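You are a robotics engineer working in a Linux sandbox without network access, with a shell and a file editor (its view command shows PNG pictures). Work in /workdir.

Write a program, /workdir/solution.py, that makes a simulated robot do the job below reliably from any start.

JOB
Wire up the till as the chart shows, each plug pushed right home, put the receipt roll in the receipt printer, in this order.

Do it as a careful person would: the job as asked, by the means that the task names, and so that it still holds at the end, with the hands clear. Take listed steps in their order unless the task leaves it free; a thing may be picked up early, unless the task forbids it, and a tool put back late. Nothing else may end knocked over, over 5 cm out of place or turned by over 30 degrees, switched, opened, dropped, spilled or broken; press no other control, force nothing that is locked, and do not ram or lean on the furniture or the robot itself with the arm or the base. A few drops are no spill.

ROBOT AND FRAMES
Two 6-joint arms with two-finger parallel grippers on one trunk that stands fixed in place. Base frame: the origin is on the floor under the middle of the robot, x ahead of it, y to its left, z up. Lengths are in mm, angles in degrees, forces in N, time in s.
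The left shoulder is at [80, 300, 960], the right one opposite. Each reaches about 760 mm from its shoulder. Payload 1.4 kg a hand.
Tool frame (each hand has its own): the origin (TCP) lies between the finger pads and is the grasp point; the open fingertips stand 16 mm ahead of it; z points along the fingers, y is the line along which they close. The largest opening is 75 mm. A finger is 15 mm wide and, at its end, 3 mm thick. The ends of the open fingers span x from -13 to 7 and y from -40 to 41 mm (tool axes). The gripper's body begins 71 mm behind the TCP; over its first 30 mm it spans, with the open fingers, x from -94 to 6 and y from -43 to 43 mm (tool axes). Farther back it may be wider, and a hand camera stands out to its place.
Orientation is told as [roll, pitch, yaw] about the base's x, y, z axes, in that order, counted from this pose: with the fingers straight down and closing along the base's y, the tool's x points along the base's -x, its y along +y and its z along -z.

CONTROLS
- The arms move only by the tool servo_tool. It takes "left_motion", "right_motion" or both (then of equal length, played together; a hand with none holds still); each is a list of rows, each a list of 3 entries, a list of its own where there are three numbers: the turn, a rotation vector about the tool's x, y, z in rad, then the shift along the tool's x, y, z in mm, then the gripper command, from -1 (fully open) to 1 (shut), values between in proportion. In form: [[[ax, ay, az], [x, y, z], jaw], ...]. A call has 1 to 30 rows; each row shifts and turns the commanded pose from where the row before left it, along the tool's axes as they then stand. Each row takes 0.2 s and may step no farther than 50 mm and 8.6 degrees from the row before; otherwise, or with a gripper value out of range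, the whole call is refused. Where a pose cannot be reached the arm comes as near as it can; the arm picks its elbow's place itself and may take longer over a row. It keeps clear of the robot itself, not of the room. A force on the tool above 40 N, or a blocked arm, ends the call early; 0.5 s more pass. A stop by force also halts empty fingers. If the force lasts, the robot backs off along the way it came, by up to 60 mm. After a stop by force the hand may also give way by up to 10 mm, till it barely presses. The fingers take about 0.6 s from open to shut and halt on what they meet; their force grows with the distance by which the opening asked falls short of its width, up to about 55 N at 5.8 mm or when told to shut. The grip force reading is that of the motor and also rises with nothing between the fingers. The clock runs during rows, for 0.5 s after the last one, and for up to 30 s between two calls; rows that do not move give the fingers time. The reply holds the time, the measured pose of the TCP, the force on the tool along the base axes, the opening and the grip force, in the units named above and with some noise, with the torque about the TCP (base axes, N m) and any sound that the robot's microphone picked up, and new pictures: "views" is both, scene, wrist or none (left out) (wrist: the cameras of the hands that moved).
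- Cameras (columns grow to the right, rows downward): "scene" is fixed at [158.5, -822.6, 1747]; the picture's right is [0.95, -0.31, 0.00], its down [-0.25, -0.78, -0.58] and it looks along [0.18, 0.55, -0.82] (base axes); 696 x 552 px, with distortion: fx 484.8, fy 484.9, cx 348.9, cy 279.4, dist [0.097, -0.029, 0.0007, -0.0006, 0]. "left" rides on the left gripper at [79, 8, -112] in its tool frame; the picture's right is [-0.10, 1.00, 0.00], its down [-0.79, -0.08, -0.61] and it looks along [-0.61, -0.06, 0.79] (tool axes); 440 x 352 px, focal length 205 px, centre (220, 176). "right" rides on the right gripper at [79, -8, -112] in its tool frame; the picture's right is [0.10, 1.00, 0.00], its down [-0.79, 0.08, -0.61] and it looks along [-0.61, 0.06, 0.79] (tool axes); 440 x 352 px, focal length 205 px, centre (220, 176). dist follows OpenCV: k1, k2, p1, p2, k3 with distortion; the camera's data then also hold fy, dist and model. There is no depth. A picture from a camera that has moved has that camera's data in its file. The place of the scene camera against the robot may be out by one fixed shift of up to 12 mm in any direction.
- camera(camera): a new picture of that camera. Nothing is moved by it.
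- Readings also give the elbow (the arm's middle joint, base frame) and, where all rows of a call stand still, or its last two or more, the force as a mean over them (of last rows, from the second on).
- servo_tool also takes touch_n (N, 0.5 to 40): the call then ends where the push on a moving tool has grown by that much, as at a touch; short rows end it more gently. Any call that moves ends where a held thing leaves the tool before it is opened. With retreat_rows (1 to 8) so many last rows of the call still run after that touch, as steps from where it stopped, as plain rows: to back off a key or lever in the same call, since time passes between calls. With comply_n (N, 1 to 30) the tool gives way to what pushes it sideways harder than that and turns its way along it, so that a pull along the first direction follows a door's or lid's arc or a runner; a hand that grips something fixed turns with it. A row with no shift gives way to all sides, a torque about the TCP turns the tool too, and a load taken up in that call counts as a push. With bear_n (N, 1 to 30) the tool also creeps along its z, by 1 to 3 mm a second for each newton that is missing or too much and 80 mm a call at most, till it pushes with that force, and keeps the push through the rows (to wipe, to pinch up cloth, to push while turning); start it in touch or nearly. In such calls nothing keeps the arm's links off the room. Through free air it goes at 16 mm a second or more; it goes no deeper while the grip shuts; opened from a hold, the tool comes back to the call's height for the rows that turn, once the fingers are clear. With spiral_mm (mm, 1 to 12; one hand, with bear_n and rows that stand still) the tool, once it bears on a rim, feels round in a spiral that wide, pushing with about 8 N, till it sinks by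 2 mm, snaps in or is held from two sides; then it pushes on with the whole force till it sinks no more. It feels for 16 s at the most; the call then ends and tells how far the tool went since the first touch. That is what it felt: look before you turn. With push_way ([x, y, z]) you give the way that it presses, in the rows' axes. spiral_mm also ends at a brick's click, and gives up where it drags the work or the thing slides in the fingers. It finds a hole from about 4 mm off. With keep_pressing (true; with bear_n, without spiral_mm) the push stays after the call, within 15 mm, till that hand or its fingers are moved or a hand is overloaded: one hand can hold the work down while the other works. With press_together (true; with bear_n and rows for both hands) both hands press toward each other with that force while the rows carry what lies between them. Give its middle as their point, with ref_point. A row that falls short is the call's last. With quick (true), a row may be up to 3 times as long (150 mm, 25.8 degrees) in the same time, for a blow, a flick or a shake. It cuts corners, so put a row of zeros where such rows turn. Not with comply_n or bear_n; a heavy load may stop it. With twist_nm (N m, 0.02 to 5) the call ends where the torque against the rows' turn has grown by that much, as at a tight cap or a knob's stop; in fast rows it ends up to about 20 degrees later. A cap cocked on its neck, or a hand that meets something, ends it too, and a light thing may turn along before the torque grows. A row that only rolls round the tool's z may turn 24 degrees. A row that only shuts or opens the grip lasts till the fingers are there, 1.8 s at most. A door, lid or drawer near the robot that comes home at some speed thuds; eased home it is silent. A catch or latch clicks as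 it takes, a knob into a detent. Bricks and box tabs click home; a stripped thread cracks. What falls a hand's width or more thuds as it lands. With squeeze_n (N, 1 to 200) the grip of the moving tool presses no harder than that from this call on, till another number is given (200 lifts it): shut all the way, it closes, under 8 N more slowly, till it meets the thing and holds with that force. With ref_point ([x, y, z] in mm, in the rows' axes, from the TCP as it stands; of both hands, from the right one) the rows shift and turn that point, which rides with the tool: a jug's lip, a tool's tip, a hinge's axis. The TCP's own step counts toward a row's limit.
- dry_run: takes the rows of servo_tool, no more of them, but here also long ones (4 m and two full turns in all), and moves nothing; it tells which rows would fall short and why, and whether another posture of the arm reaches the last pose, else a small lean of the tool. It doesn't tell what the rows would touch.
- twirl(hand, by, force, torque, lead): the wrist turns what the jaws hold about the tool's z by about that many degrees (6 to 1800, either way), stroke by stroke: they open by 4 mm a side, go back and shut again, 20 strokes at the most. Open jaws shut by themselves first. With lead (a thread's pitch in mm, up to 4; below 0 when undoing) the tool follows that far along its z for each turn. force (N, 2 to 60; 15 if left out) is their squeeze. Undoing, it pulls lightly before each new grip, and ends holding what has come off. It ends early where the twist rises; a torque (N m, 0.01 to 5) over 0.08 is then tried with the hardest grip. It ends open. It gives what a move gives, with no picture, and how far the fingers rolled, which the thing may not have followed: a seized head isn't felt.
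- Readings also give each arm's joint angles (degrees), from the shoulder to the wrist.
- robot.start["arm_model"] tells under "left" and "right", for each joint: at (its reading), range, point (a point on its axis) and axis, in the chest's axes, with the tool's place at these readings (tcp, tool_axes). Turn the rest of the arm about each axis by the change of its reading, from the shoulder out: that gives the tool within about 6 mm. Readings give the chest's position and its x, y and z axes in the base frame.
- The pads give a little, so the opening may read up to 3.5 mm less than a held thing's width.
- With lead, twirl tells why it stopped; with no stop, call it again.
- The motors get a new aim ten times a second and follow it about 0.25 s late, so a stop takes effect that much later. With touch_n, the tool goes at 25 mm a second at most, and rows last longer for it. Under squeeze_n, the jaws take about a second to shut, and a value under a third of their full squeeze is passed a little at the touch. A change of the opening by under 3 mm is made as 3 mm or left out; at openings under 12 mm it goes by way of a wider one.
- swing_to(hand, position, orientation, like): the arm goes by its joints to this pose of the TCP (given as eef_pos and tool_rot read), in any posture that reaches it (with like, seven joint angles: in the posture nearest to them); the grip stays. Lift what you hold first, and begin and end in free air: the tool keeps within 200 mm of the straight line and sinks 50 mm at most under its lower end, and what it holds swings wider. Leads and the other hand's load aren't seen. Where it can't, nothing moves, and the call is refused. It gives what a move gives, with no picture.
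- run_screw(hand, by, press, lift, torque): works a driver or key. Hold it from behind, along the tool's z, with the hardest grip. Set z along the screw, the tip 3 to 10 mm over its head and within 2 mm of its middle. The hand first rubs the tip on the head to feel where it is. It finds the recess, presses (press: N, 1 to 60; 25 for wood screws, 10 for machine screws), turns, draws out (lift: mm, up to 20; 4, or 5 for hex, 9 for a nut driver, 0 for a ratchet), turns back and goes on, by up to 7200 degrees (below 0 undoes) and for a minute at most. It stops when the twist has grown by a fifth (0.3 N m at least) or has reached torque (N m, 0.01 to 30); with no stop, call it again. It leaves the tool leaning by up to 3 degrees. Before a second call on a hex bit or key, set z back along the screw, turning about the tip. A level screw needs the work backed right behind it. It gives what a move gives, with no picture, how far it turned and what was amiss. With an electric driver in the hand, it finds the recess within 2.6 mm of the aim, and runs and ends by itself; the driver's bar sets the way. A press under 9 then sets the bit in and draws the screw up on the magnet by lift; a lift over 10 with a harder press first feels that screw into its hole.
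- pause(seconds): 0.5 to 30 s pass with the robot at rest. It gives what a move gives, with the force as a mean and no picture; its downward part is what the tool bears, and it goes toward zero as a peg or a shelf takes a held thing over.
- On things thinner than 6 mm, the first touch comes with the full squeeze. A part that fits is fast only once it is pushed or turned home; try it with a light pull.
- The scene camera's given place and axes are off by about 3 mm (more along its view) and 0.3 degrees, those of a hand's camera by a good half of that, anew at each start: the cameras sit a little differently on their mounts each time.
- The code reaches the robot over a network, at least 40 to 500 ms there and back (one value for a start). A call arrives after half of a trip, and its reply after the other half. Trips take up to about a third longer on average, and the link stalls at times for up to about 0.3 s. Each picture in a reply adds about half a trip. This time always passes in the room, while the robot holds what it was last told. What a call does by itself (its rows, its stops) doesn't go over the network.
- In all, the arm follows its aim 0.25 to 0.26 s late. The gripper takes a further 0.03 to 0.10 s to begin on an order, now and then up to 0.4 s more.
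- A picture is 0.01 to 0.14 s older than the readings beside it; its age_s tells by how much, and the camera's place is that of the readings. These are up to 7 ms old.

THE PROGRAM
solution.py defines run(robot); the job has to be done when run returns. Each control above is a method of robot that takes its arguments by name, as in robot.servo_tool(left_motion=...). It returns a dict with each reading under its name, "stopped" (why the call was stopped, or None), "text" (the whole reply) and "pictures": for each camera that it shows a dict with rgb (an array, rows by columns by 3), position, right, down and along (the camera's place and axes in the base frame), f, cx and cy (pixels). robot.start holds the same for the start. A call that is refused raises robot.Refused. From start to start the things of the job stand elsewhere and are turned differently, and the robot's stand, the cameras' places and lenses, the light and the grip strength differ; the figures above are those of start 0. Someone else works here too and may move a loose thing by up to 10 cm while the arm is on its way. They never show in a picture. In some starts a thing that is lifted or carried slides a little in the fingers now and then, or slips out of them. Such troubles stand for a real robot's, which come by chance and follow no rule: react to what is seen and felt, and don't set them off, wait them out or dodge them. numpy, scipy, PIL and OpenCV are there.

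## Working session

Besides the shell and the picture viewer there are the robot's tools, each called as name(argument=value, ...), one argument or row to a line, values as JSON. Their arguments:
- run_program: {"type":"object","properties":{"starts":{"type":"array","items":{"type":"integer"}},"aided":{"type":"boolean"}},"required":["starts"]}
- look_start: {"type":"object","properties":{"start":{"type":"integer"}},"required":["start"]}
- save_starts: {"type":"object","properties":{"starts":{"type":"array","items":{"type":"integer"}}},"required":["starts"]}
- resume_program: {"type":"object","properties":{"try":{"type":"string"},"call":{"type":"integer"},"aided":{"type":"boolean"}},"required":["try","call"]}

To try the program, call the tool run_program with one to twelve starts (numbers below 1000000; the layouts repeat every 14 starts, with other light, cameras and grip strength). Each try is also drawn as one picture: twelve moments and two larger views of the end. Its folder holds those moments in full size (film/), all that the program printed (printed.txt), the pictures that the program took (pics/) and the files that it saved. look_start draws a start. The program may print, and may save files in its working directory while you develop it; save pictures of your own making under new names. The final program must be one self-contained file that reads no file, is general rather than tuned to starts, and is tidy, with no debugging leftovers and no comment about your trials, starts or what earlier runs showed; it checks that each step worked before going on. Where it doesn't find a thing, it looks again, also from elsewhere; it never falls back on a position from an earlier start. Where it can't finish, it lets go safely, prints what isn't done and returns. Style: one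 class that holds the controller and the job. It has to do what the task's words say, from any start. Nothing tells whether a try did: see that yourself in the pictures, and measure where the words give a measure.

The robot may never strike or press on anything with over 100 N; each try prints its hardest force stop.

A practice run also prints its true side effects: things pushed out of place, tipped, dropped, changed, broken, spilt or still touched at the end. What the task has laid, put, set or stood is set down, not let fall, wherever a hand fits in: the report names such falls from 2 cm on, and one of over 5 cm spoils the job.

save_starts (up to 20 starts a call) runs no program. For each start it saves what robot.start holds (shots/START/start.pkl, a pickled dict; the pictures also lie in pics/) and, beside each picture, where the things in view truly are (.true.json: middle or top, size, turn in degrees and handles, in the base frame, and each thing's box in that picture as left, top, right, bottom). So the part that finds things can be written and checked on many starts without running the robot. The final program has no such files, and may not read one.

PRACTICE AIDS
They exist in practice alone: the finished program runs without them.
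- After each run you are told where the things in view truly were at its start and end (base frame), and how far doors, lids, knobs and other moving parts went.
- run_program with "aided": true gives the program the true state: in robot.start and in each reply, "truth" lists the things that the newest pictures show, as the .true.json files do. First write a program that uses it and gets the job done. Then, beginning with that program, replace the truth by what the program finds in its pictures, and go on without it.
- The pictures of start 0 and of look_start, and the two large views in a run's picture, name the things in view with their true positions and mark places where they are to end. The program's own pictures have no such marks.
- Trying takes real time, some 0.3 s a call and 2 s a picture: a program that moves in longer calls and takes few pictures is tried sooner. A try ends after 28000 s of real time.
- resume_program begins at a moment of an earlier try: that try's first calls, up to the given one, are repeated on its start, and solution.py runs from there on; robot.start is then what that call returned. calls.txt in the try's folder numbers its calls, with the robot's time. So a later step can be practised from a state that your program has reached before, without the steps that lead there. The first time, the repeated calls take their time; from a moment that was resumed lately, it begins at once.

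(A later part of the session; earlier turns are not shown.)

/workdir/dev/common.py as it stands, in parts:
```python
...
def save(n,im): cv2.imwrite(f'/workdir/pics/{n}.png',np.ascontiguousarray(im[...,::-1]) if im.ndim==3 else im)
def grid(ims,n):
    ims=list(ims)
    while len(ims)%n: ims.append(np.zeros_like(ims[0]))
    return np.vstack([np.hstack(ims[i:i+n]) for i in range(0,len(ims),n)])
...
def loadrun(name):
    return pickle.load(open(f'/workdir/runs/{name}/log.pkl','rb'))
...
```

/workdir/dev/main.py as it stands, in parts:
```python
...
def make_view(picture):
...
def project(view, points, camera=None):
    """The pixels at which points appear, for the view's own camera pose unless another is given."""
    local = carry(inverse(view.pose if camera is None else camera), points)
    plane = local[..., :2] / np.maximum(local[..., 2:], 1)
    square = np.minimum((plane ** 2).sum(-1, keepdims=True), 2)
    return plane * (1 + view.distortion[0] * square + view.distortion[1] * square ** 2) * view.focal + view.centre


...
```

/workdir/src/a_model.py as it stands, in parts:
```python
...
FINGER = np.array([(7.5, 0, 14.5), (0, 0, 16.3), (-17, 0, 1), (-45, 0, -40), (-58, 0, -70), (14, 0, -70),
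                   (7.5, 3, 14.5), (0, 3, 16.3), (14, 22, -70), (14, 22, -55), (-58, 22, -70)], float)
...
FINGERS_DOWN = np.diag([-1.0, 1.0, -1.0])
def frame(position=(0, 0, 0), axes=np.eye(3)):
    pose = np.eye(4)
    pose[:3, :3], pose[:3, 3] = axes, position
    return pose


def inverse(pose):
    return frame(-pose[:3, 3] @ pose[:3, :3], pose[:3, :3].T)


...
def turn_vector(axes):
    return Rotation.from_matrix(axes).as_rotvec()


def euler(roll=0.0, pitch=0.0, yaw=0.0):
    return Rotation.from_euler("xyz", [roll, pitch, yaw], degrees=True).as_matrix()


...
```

```bash
cd /workdir; cut -c1-200 runs/009_start8/dbg.txt | sed 's/np.float64//g; s/array//g; s/  */ /g' | head -150
```

```text
 3 look right marks 8 hand [-126.5 -127.4 166.7 -0.6 -29.2 0.9] corr [ 2.6 -0.8 -0.6 -0.6 0.2 0.3]
 5 look right marks 7 hand [-102.5 -166.7 110.4 0. -39.7 -24.6] corr [-1.1 0.7 1. 0. -0.1 0.1]
 7 look right marks 4 hand [-99.6 -94.6 107.9 -0.2 -39.8 25. ] corr [ 2.4 -1.3 0.4 -0.1 -0.3 -0.3]
 9 look right marks 2 hand [-141.2 -404. 148.8 0.1 -0.2 -0.2] corr [ 1.1 -3.6 -0.1 -0. -0.4 -0.3]
 12 look left marks 7 hand [-132.5 22. 165.9 0.2 -26.8 -2. ] corr [-1.5 3.3 -5.6 0.5 3.1 -1.5]
 14 look left marks 5 hand [-100. -17.1 111.1 0.3 -40.1 -25.1] corr [-0.7 0.6 -0.1 0.2 -0.3 -0. ]
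 16 look left marks 5 hand [-98.6 58.3 111.1 -0.1 -39.7 24.5] corr [ 1.9 -1.4 0.9 -0. -0. -0.3]
 18 look left marks 0 hand [-142.5 290.4 150.9 -0. 0.1 0.2] corr [-0.1 0. 0.1 0. -0. -0.1]
 19 look left marks 0 hand [-142.4 290.4 150.9 -0. 0.1 0.2] corr [ 0.1 -0. -0. -0. -0. -0. ]
 19 [((0.96), 'yellow', ([-112.9, 311.8, 6.7, -0.2, 0. , 85.4]))]
 20 clear 72.14026895363881
 21 True
 22 look left marks 0 hand [-116.1 309.3 56.6 1.1 -46.6 84.6] corr [ 1.3 1.1 0.4 0.2 0. -0.1]
 22 plug 0.9090909090909091 [-110. 308.3 5.9 -0.4 -0.4 85.9]
 25 [-0.48 0.06 0.3 0.03 0.07 -0.12] [-109.8 303.7 26. -0.1 -47. 86.1] F [-3.5, 3.3, 2.0] [-0.04, 0.08, -0.05] w 38.0 0.0
 26 look left marks 0 hand [-108.5 304.7 26.2 -0. -47.2 85.9] corr [ 1.3 1. 0.2 0.2 0. -0.2]
 26 plug 0.8936170212765957 [-109.9 308.8 5.4 -0.3 -0.8 85.8]
 28 [-2.26 -0.55 -3.13 0.05 0.41 0.06] [-108. 304.9 15.9 -0.6 -47. 86.2] F [-2.4, 0.1, 7.4] [-0.12, 0.2, 0.08] w 38.0 0.0
 29 look left marks 0 hand [-106.8 305.6 16.4 -0.5 -47.2 86. ] corr [ 1.2 0.7 0.6 0.2 0.1 -0.1]
 29 plug 0.6666666666666666 [-110.4 309. 5. -0.2 -1. 86.3]
 30 [-111.4 306. 15.5 0.8 -47.3 85. ] F [-1.8, -1.0, 5.5] [-0.07, 0.14, -0.02] w 15.2 50.0
 31 look left marks 0 hand [-110.1 306.8 16.1 0.9 -47.5 84.9] corr [ 1.3 0.8 0.6 0.2 0.1 -0.1]
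 31 in hand 0.11 [ 3. 3.9 -11.3 0.1 -1.5 0.6] at [-113.9 310.1 4.9 0.7 -2. 86.1]
 33 look left marks 0 hand [-106.6 306.6 75.4 0.4 -47.5 85.2] corr [ 1. 1. 0.7 0.2 0.1 -0.1]
 33 in hand 0.11 [ 2.9 3.9 -11.2 0.1 -1.7 0.6] at [-110.3 310. 64.2 0.4 -2.2 86.1]
 34 True
 35 look left marks 1 hand [-82. 129.2 45.1 0.9 -44.5 -1.1] corr [ 1.7 0.7 0.2 0. -0.1 0.1]
 35 in hand 0.09 [ 2.9 4. -10.8 0. -2.3 0.6] at [-79.6 133.3 34.2 0.7 0.2 0.2]
 40 look left marks 1 hand [-46.8 125.6 47. 0. -44.4 -0.6] corr [ 0.6 -2.1 -0.9 0. 0.1 -0.3]
 40 in hand 0.15 [ 2.8 3.1 -11.1 0.2 -1.9 0.7] at [-44.4 128.7 35.8 0.2 0.7 0.1]
 47 look left marks 1 hand [-33.5 127.9 48. 0.2 -45. -1. ] corr [ 0.7 0.5 0.1 0.2 -0. -0.1]
 47 in hand 0.13 [ 2.8 1.8 -11.1 0.1 -2.2 0.8] at [-31. 129.6 36.8 0.3 -0.2 -0.1]
 53 nose [-2.71 -0.91 1.43 0.06 0.01 0.01]
 54 aim -1 nose [-1.8 -0.03 1.52 0.06 -0.09 0.1 ] F [-5.4, 2.2, 1.9] [-0.08, -0.1, 0.08] w 15.0 49.9 [-0.06 1.11 -0.61 -1.47 -0.56 -0.29]
 55 aim 2 nose [-0.84 0.87 -0.17 0.12 0.11 0.08] F [-6.3, 2.6, 2.0] [-0.02, -0.01, 0.09] w 15.0 50.1 [-0.07 1.11 -1.06 -1.21 -0.51 -0.31]
 56 aim 5 nose [-0.57 1.08 -0.54 0.31 0.41 -0. ] F [-8.1, 3.1, 2.8] [-0.05, -0.13, 0.09] w 15.0 49.3 [-0.24 1.37 -1.38 -0.01 -0.59 -0.36]
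 57 aim 8 nose [ 0.19 1.2 -0.59 0.71 0.92 -0.07] F [-8.9, 3.2, 4.5] [-0.05, -0.18, 0.11] w 15.0 50.2 [-0.41 1.56 -1.3 -1.19 -0.74 -0.37]
 58 aim 11 nose [ 0.76 1.42 -0.45 1.18 1.31 -0.38] F [-11.8, 3.9, 6.6] [-0.05, -0.11, 0.06] w 15.0 50.4 [-0.59 1.82 -1.4 -3.1 -0.83 -0.11]
 59 aim 14 nose [ 1.23 1.54 -0.51 1.46 1.71 -0.3 ] F [-13.0, 3.2, 9.4] [-0.02, -0.11, 0.09] w 15.0 49.6 [-0.8 2.05 -1.48 -3.78 -1.07 -0.23]
 60 aim 17 nose [ 2.82 1.74 -0.32 1.52 1.81 -0.23] F [-14.8, 5.3, 9.1] [-0.06, -0.17, 0.08] w 15.0 50.6 [-0.89 2.25 -1.7 -3.92 -1.18 -0.42]
 61 aim 20 nose [ 3.18 1.84 -0.28 1.59 2.21 -0.36] F [-16.3, 4.9, 10.5] [-0.1, -0.21, 0.11] w 15.0 50.1 [-0.98 2.57 -1.97 -4.37 -1.06 -0.47]
 62 look left marks 1 hand [-24.8 128.3 51.3 2. -42.8 -2.7] corr [ 1.4 -1.8 1.9 0.1 -0.2 -0.1]
 62 in hand 0.16 [ 2.7 2. -11.2 0.1 -2.4 0.8] at [-22.9 130.6 39.9 1.6 1.7 -0.4]
 63 push 5 nose [ 5.61 1.47 2.42 1.44 1.85 -0.18] F [-19.2, 4.7, 9.5] [-0.05, -0.04, 0.12] w 15.0 50.0 [-1.4 2.05 -3.03 -9.4 0.4 -0.46]
 64 push 10 nose [ 7.64 1.95 3.37 1.37 1.55 -0.05] F [-24.3, 6.3, 9.1] [-0.14, 0.06, 0.06] w 15.0 49.9 [ -1.87 1.51 -4.1 -14.3 1.86 -0.38]
 65 push 15 nose [9.27 2.73 3.92 1.3 1.25 0.08] F [-26.2, 4.2, 10.8] [-0.08, 0.21, 0.05] w 15.0 50.0 [ -2.33 0.97 -5.32 -19.04 3.32 -0.28]
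 66 push 20 nose [11. 3.32 4.57 1.3 0.95 0.28] F [-31.5, 3.6, 9.9] [-0.09, 0.23, 0.02] w 15.0 50.5 [ -2.86 0.39 -6.42 -23.92 4.66 -0.25]
 67 !! ['stopped in row 5 (left hand): the arm was blocked; the commanded pose is now the measured one']
 67 push 25 nose [ 6.67 0.62 3.14 1.1 1.87 -0.13] F [-2.0, -0.1, 2.1] [-0.1, -0.07, 0.01] w 15.0 50.0 [0. 0. 0. 0. 0. 0.]
 68 look left marks 1 hand [-23.3 127.9 51.5 1.4 -42.7 -2.2] corr [-0.6 -1. -1.3 0.1 0.2 -0.3]
 68 in hand 0.22 [ 2.6 2. -11.2 0.1 -2.4 0.8] at [-21.5 130.1 40.2 1.2 1.8 -0.4]
 69 nose [ 5.7 0.53 0.62 1.06 2.11 -0.37]
 71 look left marks 1 hand [-23. 128.3 51. 1.3 -42.7 -2.2] corr [ 0.8 -0.4 0.7 0.1 -0. -0.2]
 71 in hand 0.22 [ 2.6 2. -11.2 0. -2.8 0.9] at [-21.2 130.4 39.6 1.1 1.5 -0.4]
 73 look left marks 1 hand [-14.8 127.3 50.8 0.7 -43.9 -1.5] corr [ 0.8 -0.3 0. 0.1 -0. -0.1]
 75 look left marks 3 hand [-19.1 132.5 99.9 1.1 -45. -1. ] corr [ 0.4 1.5 -0.5 0.1 0.1 -0. ]
 77 look left marks 0 hand [-142.7 301.2 147.8 0.5 -1.3 0.9] corr [-0.1 -0.3 -0.1 0. -0. -0.1]
 77 [((0.57), 'white', ([-19.1, 301.2, 6. , -0. , 0.1, 14.8])), ((0.95), 'white', ([-198.5, 365.3, 6.6, -0.2, -0. , 92. ]))]
 78 clear 115.46351299708653
 79 True
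 80 look left marks 0 hand [-194. 364.7 57.3 -1.6 -47. 94. ] corr [ 1.2 1.1 0.5 0.2 0. -0.1]
 80 plug 1.0 [-196.9 361.2 6.1 -0.2 -0.5 91.5]
 83 [-0.32 -0.04 -0.11 -0.05 0.13 -0.11] [-196.5 356.7 27. -0.2 -47. 91.7] F [-1.1, 0.0, -3.8] [-0.11, -0.06, 0.04] w 35.0 0.0
 84 look left marks 0 hand [-195.1 357.7 27.4 -0.1 -47.2 91.5] corr [ 1.4 1. 0.4 0.1 0.1 -0.2]
 84 plug 0.9782608695652174 [-197.5 361.8 6. -0.1 -0.5 91.9]
 86 [-0.95 -0.29 -2.22 -0.33 -0.09 0.4 ] [-196.4 357.6 16.1 0.1 -47.3 91.4] F [-3.3, -2.0, 8.7] [-0.01, 0.09, 0.07] w 35.2 0.0
 87 look left marks 0 hand [-195. 358.4 16.6 0.2 -47.5 91.2] corr [ 1.3 0.9 0.5 0.2 0. -0.2]
 87 plug 0.7272727272727273 [-198.1 363. 5.1 0. -0. 91.8]
 88 [-197. 357.7 15.7 1.4 -47.6 90.5] F [-3.4, 0.6, 8.6] [-0.1, 0.03, 0.01] w 12.0 50.1
 89 look left marks 0 hand [-196. 358.6 16.3 1.4 -47.7 90.3] corr [ 1. 0.9 0.6 0.2 0. -0.1]
 89 in hand 0.07 [ 4.6 1.9 -11.3 -0. 1.1 0.5] at [-198.2 363.2 5.1 0.9 0.3 91.8]
 91 look left marks 0 hand [-193.2 358.5 77.3 -0.3 -47.3 91.8] corr [ 1.3 0.9 0.6 0.2 0. -0.1]
 91 in hand 0.0 [ 4.6 1.9 -11.3 -0. 1.1 0.5] at [-195.2 363. 66. -0.3 0.8 92. ]
 92 True
 93 look left marks 0 hand [-80.1 233. 35.8 0.4 -48.1 -0.1] corr [ 0.9 -0.2 0.3 0.1 -0. -0.1]
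 93 in hand 0.02 [ 4.6 1.9 -11.4 -0. 1.1 0.5] at [-75.3 235. 24.5 0.2 0. 0.6]
 98 look left marks 0 hand [-48.3 233.5 35.9 0.4 -48. -0.8] corr [ 0.8 -0.5 0. 0.1 -0.1 -0.1]
 98 in hand 0.09 [ 4.5 1.9 -11.5 -0.1 0.6 0.6] at [-43.6 235.4 24.4 0.2 -0.4 0. ]
 105 look left marks 0 hand [-32. 232.8 39.7 0.3 -47.8 -1. ] corr [ 1.2 -0.4 -0.2 0.1 -0.1 -0.1]
 105 in hand 0.09 [ 4.4 1.6 -11.5 -0.1 0.3 0.7] at [-27.4 234.4 28.3 0.1 -0.5 -0.1]
 111 nose [-1.39 -0.11 1.67 -0.05 -0.47 0.14]
 112 aim -1 nose [-1.09 0.86 1.38 -0.12 -0.48 0.17] F [-2.7, -0.1, 1.9] [-0.04, -0.02, 0.05] w 12.0 50.6 [ 0.41 0.49 -0.33 0.74 -0.6 -0.21]
 113 aim 2 nose [-1.4 0.97 0.88 -0.06 -0.38 0.24] F [-4.2, -0.2, 4.0] [0.04, 0.07, 0.08] w 12.0 50.0 [ 0.3 0.8 -1.05 1.01 -0.79 -0.33]
 114 aim 5 nose [-0.41 1.06 0.18 -0.06 -0.38 0.24] F [-5.3, 2.0, 2.8] [-0.07, -0.1, 0.05] w 12.0 49.6 [ 0.19 0.89 -1.56 1.42 -0.83 -0.37]
 115 aim 8 nose [-0.17 1.75 -1.78 0.24 0.22 0.21] F [-9.8, 1.7, 6.2] [-0.06, -0.21, 0.03] w 12.0 49.6 [ 0.14 0.89 -1.73 0.96 -0.96 -0.26]
 116 aim 11 nose [ 0.2 1.95 -1.95 0.36 0.62 0.16] F [-13.7, 1.2, 9.3] [-0.06, -0.23, 0.02] w 12.0 49.8 [ 0.08 1.24 -2.03 0.49 -0.99 -0.24]
 117 aim 14 nose [ 0.45 1.85 -1.71 0.48 1.12 0.01] F [-16.4, 1.9, 10.9] [-0.03, -0.25, 0.06] w 12.0 49.8 [ 0. 1.7 -2.25 -0.25 -0.94 -0.24]
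 118 aim 17 nose [ 0.71 2.06 -1.59 0.74 1.62 -0. ] F [-16.4, 0.8, 12.3] [-0.04, -0.27, 0.05] w 12.0 50.2 [-0.13 2.12 -2.45 -1.27 -1.13 -0.21]
 119 look left marks 0 hand [-28. 235. 38.3 1.4 -45.7 -1.8] corr [ 0.8 -0.5 -0. 0.1 -0.1 -0.1]
 119 in hand 0.11 [ 4.3 1.9 -11.6 -0.1 0.3 0.7] at [-23.9 237. 26.6 0.9 1.6 -0.1]
 120 push 5 nose [4.79 2.47 0.23 0.68 1.02 0.12] F [-16.0, 0.7, 7.5] [-0.01, 0.05, 0.06] w 12.0 49.3 [-0.21 1.34 -3.41 -6.39 -0.62 -0.11]
 121 !! ['heard: snap']
 121 push 10 nose [10.96 2.79 0.84 0.75 0.42 0.29] F [-18.3, 0.5, 7.3] [-0.01, 0.02, 0.11] w 12.0 50.0 [ -0.3 0. -3.84 -11.5 -0.24 0.04]
 122 push 15 nose [12. 2.9 2.1 0.76 0.12 0.39] F [-20.5, 0.6, 5.8] [-0.06, 0.06, 0.02] w 12.0 49.9 [ -0.54 -0.5 -5.26 -16.76 0.17 0.04]
 123 !! ['stopped in row 5 (left hand): the arm was blocked; the commanded pose is now the measured one']
 123 push 20 nose [9.32 1.99 0.38 0.62 0.72 0.25] F [-0.6, -1.8, 1.0] [0.01, -0.04, 0.08] w 12.0 50.0 [0. 0. 0. 0. 0. 0.]
 124 look left marks 0 hand [-19.8 235. 39.8 1.2 -46.5 -1.5] corr [ 0.4 -0.4 -0.5 0.1 0.1 -0.1]
 124 in hand 0.09 [ 4.3 1.8 -11.6 -0.1 0.2 0.8] at [-15.6 236.9 28.2 0.8 0.7 0.2]
 125 nose [ 8.39 1.39 -0.79 0.55 0.92 0.07]
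 127 look left marks 0 hand [-20.1 234.4 39. 1.1 -46.3 -1.5] corr [ 1. -0.5 -0.1 0.1 0. -0.1]
 127 in hand 0.07 [ 4.3 1.5 -11.4 -0.1 0.2 0.8] at [-15.9 236. 27.6 0.7 0.8 0.1]
 129 look left marks 1 hand [-16.4 229.9 42.6 0.5 -47.1 -1.6] corr [ 0.5 -3.8 1.2 -0.1 -0.1 -0.5]
 131 look left marks 1 hand [-18.7 232.3 97.5 0.3 -49. -1.2] corr [ 1.1 2.8 -0.1 0.2 0. 0.4]
 133 look right marks 2 hand [-138.1 -406.2 149.1 -0.1 -0.4 -0.1] corr [-0.5 -0.7 -0.1 -0. -0. 0.1]
 133 [((0.96), 'blue', ([-112.2, -461.6, 5.5, 0. , 0.1, -85.8]))]
 134 clear 66.2064566007713
 135 True
 136 look right marks 0 hand [-110. -454.8 59.2 0.6 -46.2 -86.3] corr [-0.2 0.7 -0.4 -0. 0.1 -0. ]
 136 plug 0.9344262295081968 [-111.2 -457.1 5.8 0. -0.6 -86.4]
 138 [0.12 0.03 0.41 0.15 0.64 0.61] [-111.6 -452.7 27.3 0.9 -47.2 -87.7] F [0.8, 0.1, 1.9] [0.16, 0.02, -0.01] w 39.0 0.1
 139 look right marks 0 hand [-111.7 -451.9 27. 0.7 -47.2 -87.6] corr [-0.1 0.8 -0.3 -0. 0.2 -0.1]
 139 plug 1.0 [-111.2 -459.1 5.8 -0.2 -1. -86.3]
 141 [ 0.89 -1.33 -2.09 -0.1 -0.41 -0.2 ] [-112.3 -453.3 16.8 -0.6 -46.9 -85.7] F [-6.5, 3.8, 8.1] [-0.01, 0.2, -0.19] w 39.2 0.1
 142 look right marks 0 hand [-112.3 -452.4 16.4 -0.8 -46.9 -85.6] corr [ 0. 0.9 -0.4 -0. 0.1 -0. ]
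 142 plug 1.0 [-111.3 -460.1 5.7 -0.2 -0.7 -86. ]
 143 [-111.4 -453.5 16.7 -0.6 -47.2 -85.4] F [-5.7, 3.0, 7.2] [0.1, 0.04, -0.03] w 16.0 49.7
 144 look right marks 0 hand [-111.3 -453. 16.4 -0.9 -47.1 -85.3] corr [ 0.2 0.5 -0.3 0. 0.2 -0.1]
 144 in hand 0.16 [ 7.7 0.6 -10.6 0.3 -0.7 0.2] at [-110.2 -460.7 5.8 -0.3 -0.9 -85.8]
 146 look right marks 1 hand [-111.2 -452.8 76.7 -0.4 -46.8 -85.7] corr [-1.2 -0.4 -1.4 -0. 0.2 -0.2]
 146 in hand 0.07 [ 8. 0.8 -10.1 0.4 -1.2 0.2] at [-109.9 -460.7 66.6 0.1 -1. -85.8]
 147 True
 148 look right marks 2 hand [ -82.3 -413.2 43.9 0.2 -45.6 -0.3] corr [-0. 0.4 -0.5 0. -0.2 0.3]
 148 in hand 0.15 [ 7.7 0.8 -9.9 0.5 -2.5 0.1] at [ -74.9 -412.4 33.8 0.6 -1.1 -0. ]
 153 look right marks 1 hand [ -47.5 -416.4 48.3 -0.6 -45.2 -0.5] corr [ 0.3 -1.3 -0.7 -0.1 0. -0.2]
 153 in hand 0.15 [ 7.6 0.8 -8.8 0.6 -4.5 0. ] at [ -40.2 -415.8 39.3 0.1 -2.7 -0.9]
 160 look right marks 1 hand [ -35.6 -415.5 45.1 -0.5 -42.3 -0.2] corr [ 0.5 -0.2 -0.6 -0. -0. -0.1]
 160 in hand 0.11 [ 7.8 0.7 -11. 0.4 -2.6 0.1] at [ -28.8 -414.9 33.5 0.1 2.1 -0.4]
 166 nose [-5.5 2.24 -0.98 0.11 0.3 0.19]
 167 aim -1 nose [-6.41 2.45 -2.57 0.26 0.5 0.13] F [-3.2, 1.0, 2.5] [0.0, -0.03, 0.09] w 16.0 50.0 [-0.24 1.28 -0.47 0.92 0.23 -0.39]
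 168 aim 2 nose [-5.92 2.46 -3.77 0.33 0.6 0.1 ] F [-5.3, 1.2, 1.8] [-0.03, -0.11, 0.05] w 16.0 49.5 [-0.09 1.37 -1. 1.23 0.34 -0.32]
 169 aim 5 nose [-2.53 1.76 -4.5 0.47 0.5 -0.06] F [-5.1, 1.4, 1.5] [-0.07, -0.1, 0.04] w 16.0 50.2 [ 0.04 1.14 -0.95 1.5 0.44 -0.47]
 170 aim 8 nose [-0.62 1.35 -4.92 0.47 0.6 -0.06] F [-6.4, 1.6, 1.8] [-0.03, -0.09, 0.03] w 16.0 50.1 [ 0.14 1.19 -1.1 1.48 0.49 -0.34]
 171 aim 11 nose [-0.52 2.34 -6.22 0.77 1.39 -0.19] F [-6.7, 0.8, 2.5] [-0.02, -0.11, 0.05] w 16.0 50.1 [ 0.12 1.32 -1.12 0.55 0.4 -0.35]
 172 aim 14 nose [-0.14 2.24 -9.93 1.08 2.18 -0.32] F [-6.2, 0.9, 2.4] [-0.01, -0.11, 0.08] w 16.0 49.6 [ 0.26 0.88 -1.03 -0.22 0.43 -0.38]
 173 aim 17 nose [ 0.15 2.53 -10.22 0.78 2.39 -0.39] F [-7.6, 1.2, 2.6] [-0.03, -0.12, 0.1] w 16.0 50.4 [ 0.19 1.23 -1.64 -0.68 0.08 -0.28]
 174 look right marks 1 hand [ -30.5 -414.2 39.7 0.3 -42.1 -1. ] corr [ 0.5 -1.1 0.1 -0.1 -0.1 -0.3]
 174 in hand 0.15 [ 7.8 0.8 -9.9 0.4 -2.1 0.1] at [ -23.6 -413.5 29.1 0.7 2.8 -0.7]
 175 push 5 nose [ 1.64 1.87 -9.04 0.72 2.13 -0.49] F [-12.1, 1.9, 1.8] [-0.01, -0.06, 0.11] w 16.0 49.8 [ 0.55 0.62 -2.88 -6.25 -0.95 -0.26]
 176 push 10 nose [ 2.84 2.07 -8.35 0.64 1.84 -0.45] F [-18.2, 1.7, 1.4] [-0.04, -0.02, 0.07] w 16.0 49.9 [ 0.89 0.03 -4.27 -11.54 -2.08 -0.29]
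 177 push 15 nose [ 4.15 2.07 -7.36 0.64 1.64 -0.35] F [-21.8, 0.5, 3.3] [0.02, 0.04, 0.1] w 16.0 50.2 [ 1.28 -0.55 -5.49 -17.17 -3.1 -0.25]
 178 !! ['stopped in row 5 (right hand): the arm was blocked; the commanded pose is now the measured one']
 178 push 20 nose [ 0.93 1.91 -9.34 0.66 2.44 -0.55] F [0.6, -0.7, -0.3] [-0.01, 0.02, 0.0] w 16.0 50.1 [0. 0. 0. 0. 0. 0.]
 179 look right marks 1 hand [ -31. -414.2 39.4 0.3 -41.8 -1.1] corr [-0.7 -0.5 -1. 0. 0.1 -0.3]
 179 in hand 0.15 [ 7.8 0.8 -10. 0.5 -2. 0.1] at [ -24.1 -413.5 28.7 0.7 3.2 -0.8]
 180 nose [ 0.1 1.6 -10.59 0.66 2.58 -0.76]
 182 look right marks 1 hand [ -30.9 -414.3 39. 0.3 -41.8 -1.2] corr [ 0.2 -0.2 0. -0. -0.1 -0.1]
 182 in hand 0.16 [ 7.9 0.8 -9.8 0.4 -1.6 0.1] at [ -24. -413.5 28.5 0.7 3.6 -0.8]
 184 look right marks 2 hand [ -24.9 -416.2 42.9 -0. -42.8 -1. ] corr [ 0.4 -0.2 -0.1 0.1 -0.1 -0.1]
 186 look right marks 2 hand [ -34. -415.4 88.4 -0.1 -43.2 -0.5] corr [ 0.1 3.1 -0.1 0.2 0.1 0.5]
```

```bash
cd /workdir/dev; cat >> common.py <<'E'
def views(name):
    "logged views: dict n -> (info, picture)"
    L=loadrun(name); out={}; last=None
    for nm,k,r in L:
        if nm=='camera': last=r['pictures'][k['camera']]
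        if nm=='view': out[k['n']]=(k,last)
    return out
def crop(im,box=(150,100,290,200),z=3,gain=1.0,text=None):
    c=cv2.resize(np.clip(im[box[1]:box[3],box[0]:box[2]]*gain,0,255).astype(np.uint8),None,fx=z,fy=z,interpolation=cv2.INTER_CUBIC)
    if text is not None: cv2.putText(c,str(text),(3,14),0,.5,(255,255,0),1)
    return c
E
python - <<'E'
from common import *; from main import *
V=views('009_start8')
save('z',grid([crop(V[n][1]['rgb'],(160,105,280,205),3,1.3,n) for n in (29,33,40,62,87,91,98,124,142,146,153,174)],4))
L=loadrun('009_start8'); prev=L[0][2]; out={}
for nm,k,r in L:
    if nm=='servo_tool': prev=r
    if nm in('camera','start'):
        for h in ('left','right'):
            if h in r['pictures']:
                T=frame(prev[h+'_eef_pos'],euler(*prev[h+'_tool_rot'])@FINGERS_DOWN); M=inverse(T)@make_view(r['pictures'][h]).pose
                out.setdefault(h,[]).append(np.r_[M[:3,3],np.degrees(turn_vector(M[:3,:3]))])
for h,v in out.items(): v=np.array(v); print(h,v[0],v[1:].mean(0),v[1:].std(0))
E
```

```text
left [  79.64    8.35 -112.63  -28.45  -31.23   91.83] [  79.15    8.02 -112.    -28.47  -31.31   91.86] [0.26 0.41 0.27 0.07 0.08 0.05]
right [  78.33   -7.   -112.8   -30.65  -27.58   81.09] [  78.36   -7.18 -112.38  -30.55  -27.64   81.16] [0.56 0.2  0.48 0.09 0.07 0.06]
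```

View /workdir/pics/z.png

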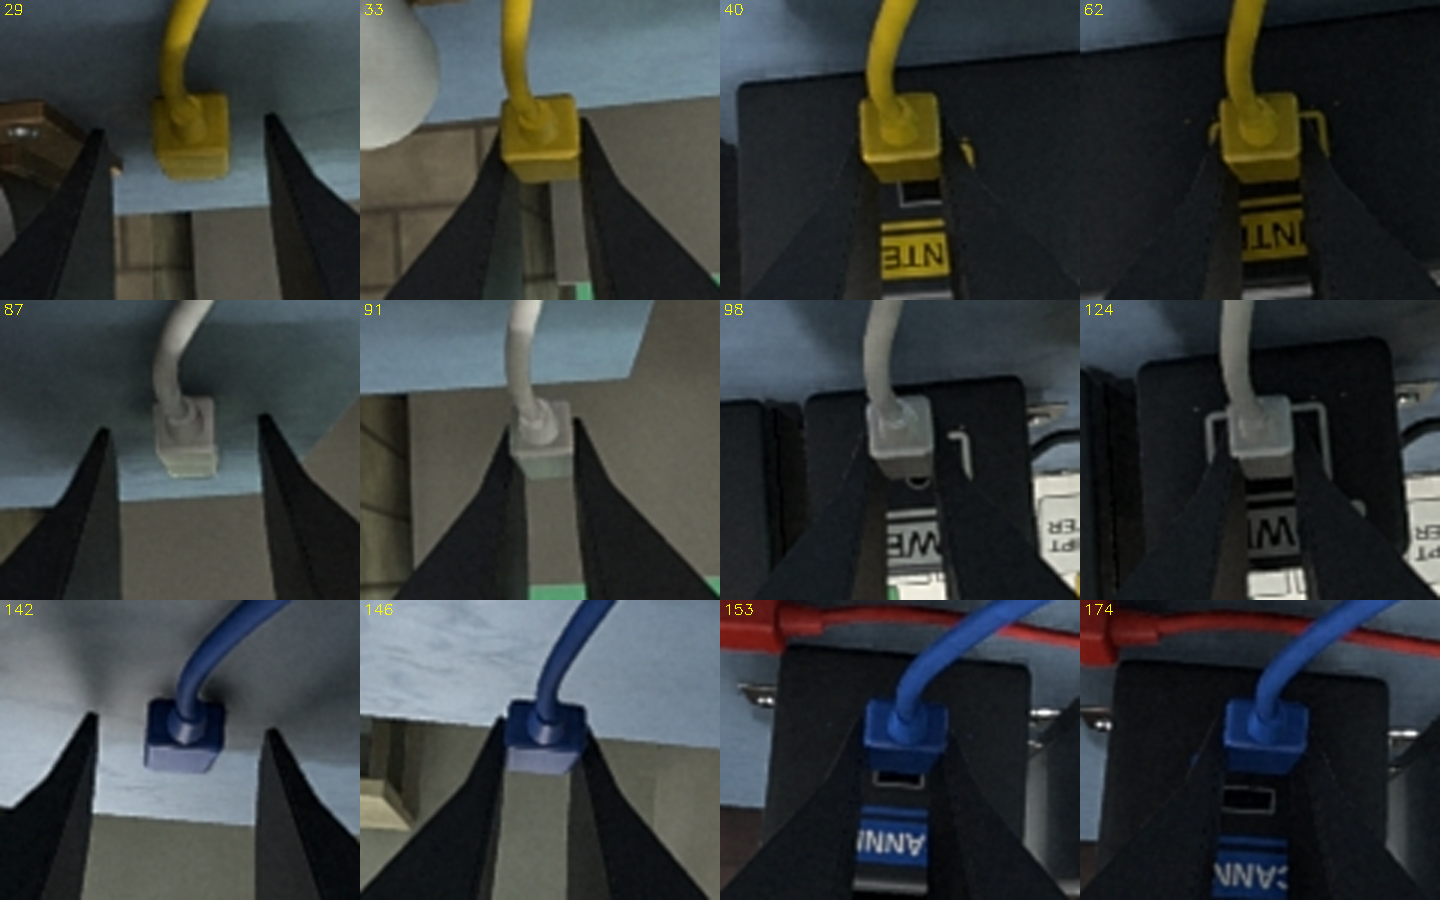

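```bash
cd /workdir/dev; python - <<'E'
from common import *; from main import *
V=views('009_start8'); ims=[]
for n in (18,133,29,142,91,146):
    k,p=V[n]; v=make_view(p); z=4; box=(140,125,300,245); c=crop(p['rgb'],box,z,2.2,(n,k['width']))
    for s in(1,-1):
        u=(project(v,(FINGER+[0,k['width']/2,0])*[1,s,1],k['nominal'])+.5-box[:2])*z
        cv2.polylines(c,[cv2.convexHull(u.astype(np.int32))],True,(255,0,255),1)
    ims.append(c)
save('z',grid(ims,2))
E
```

```text
(no output)
```

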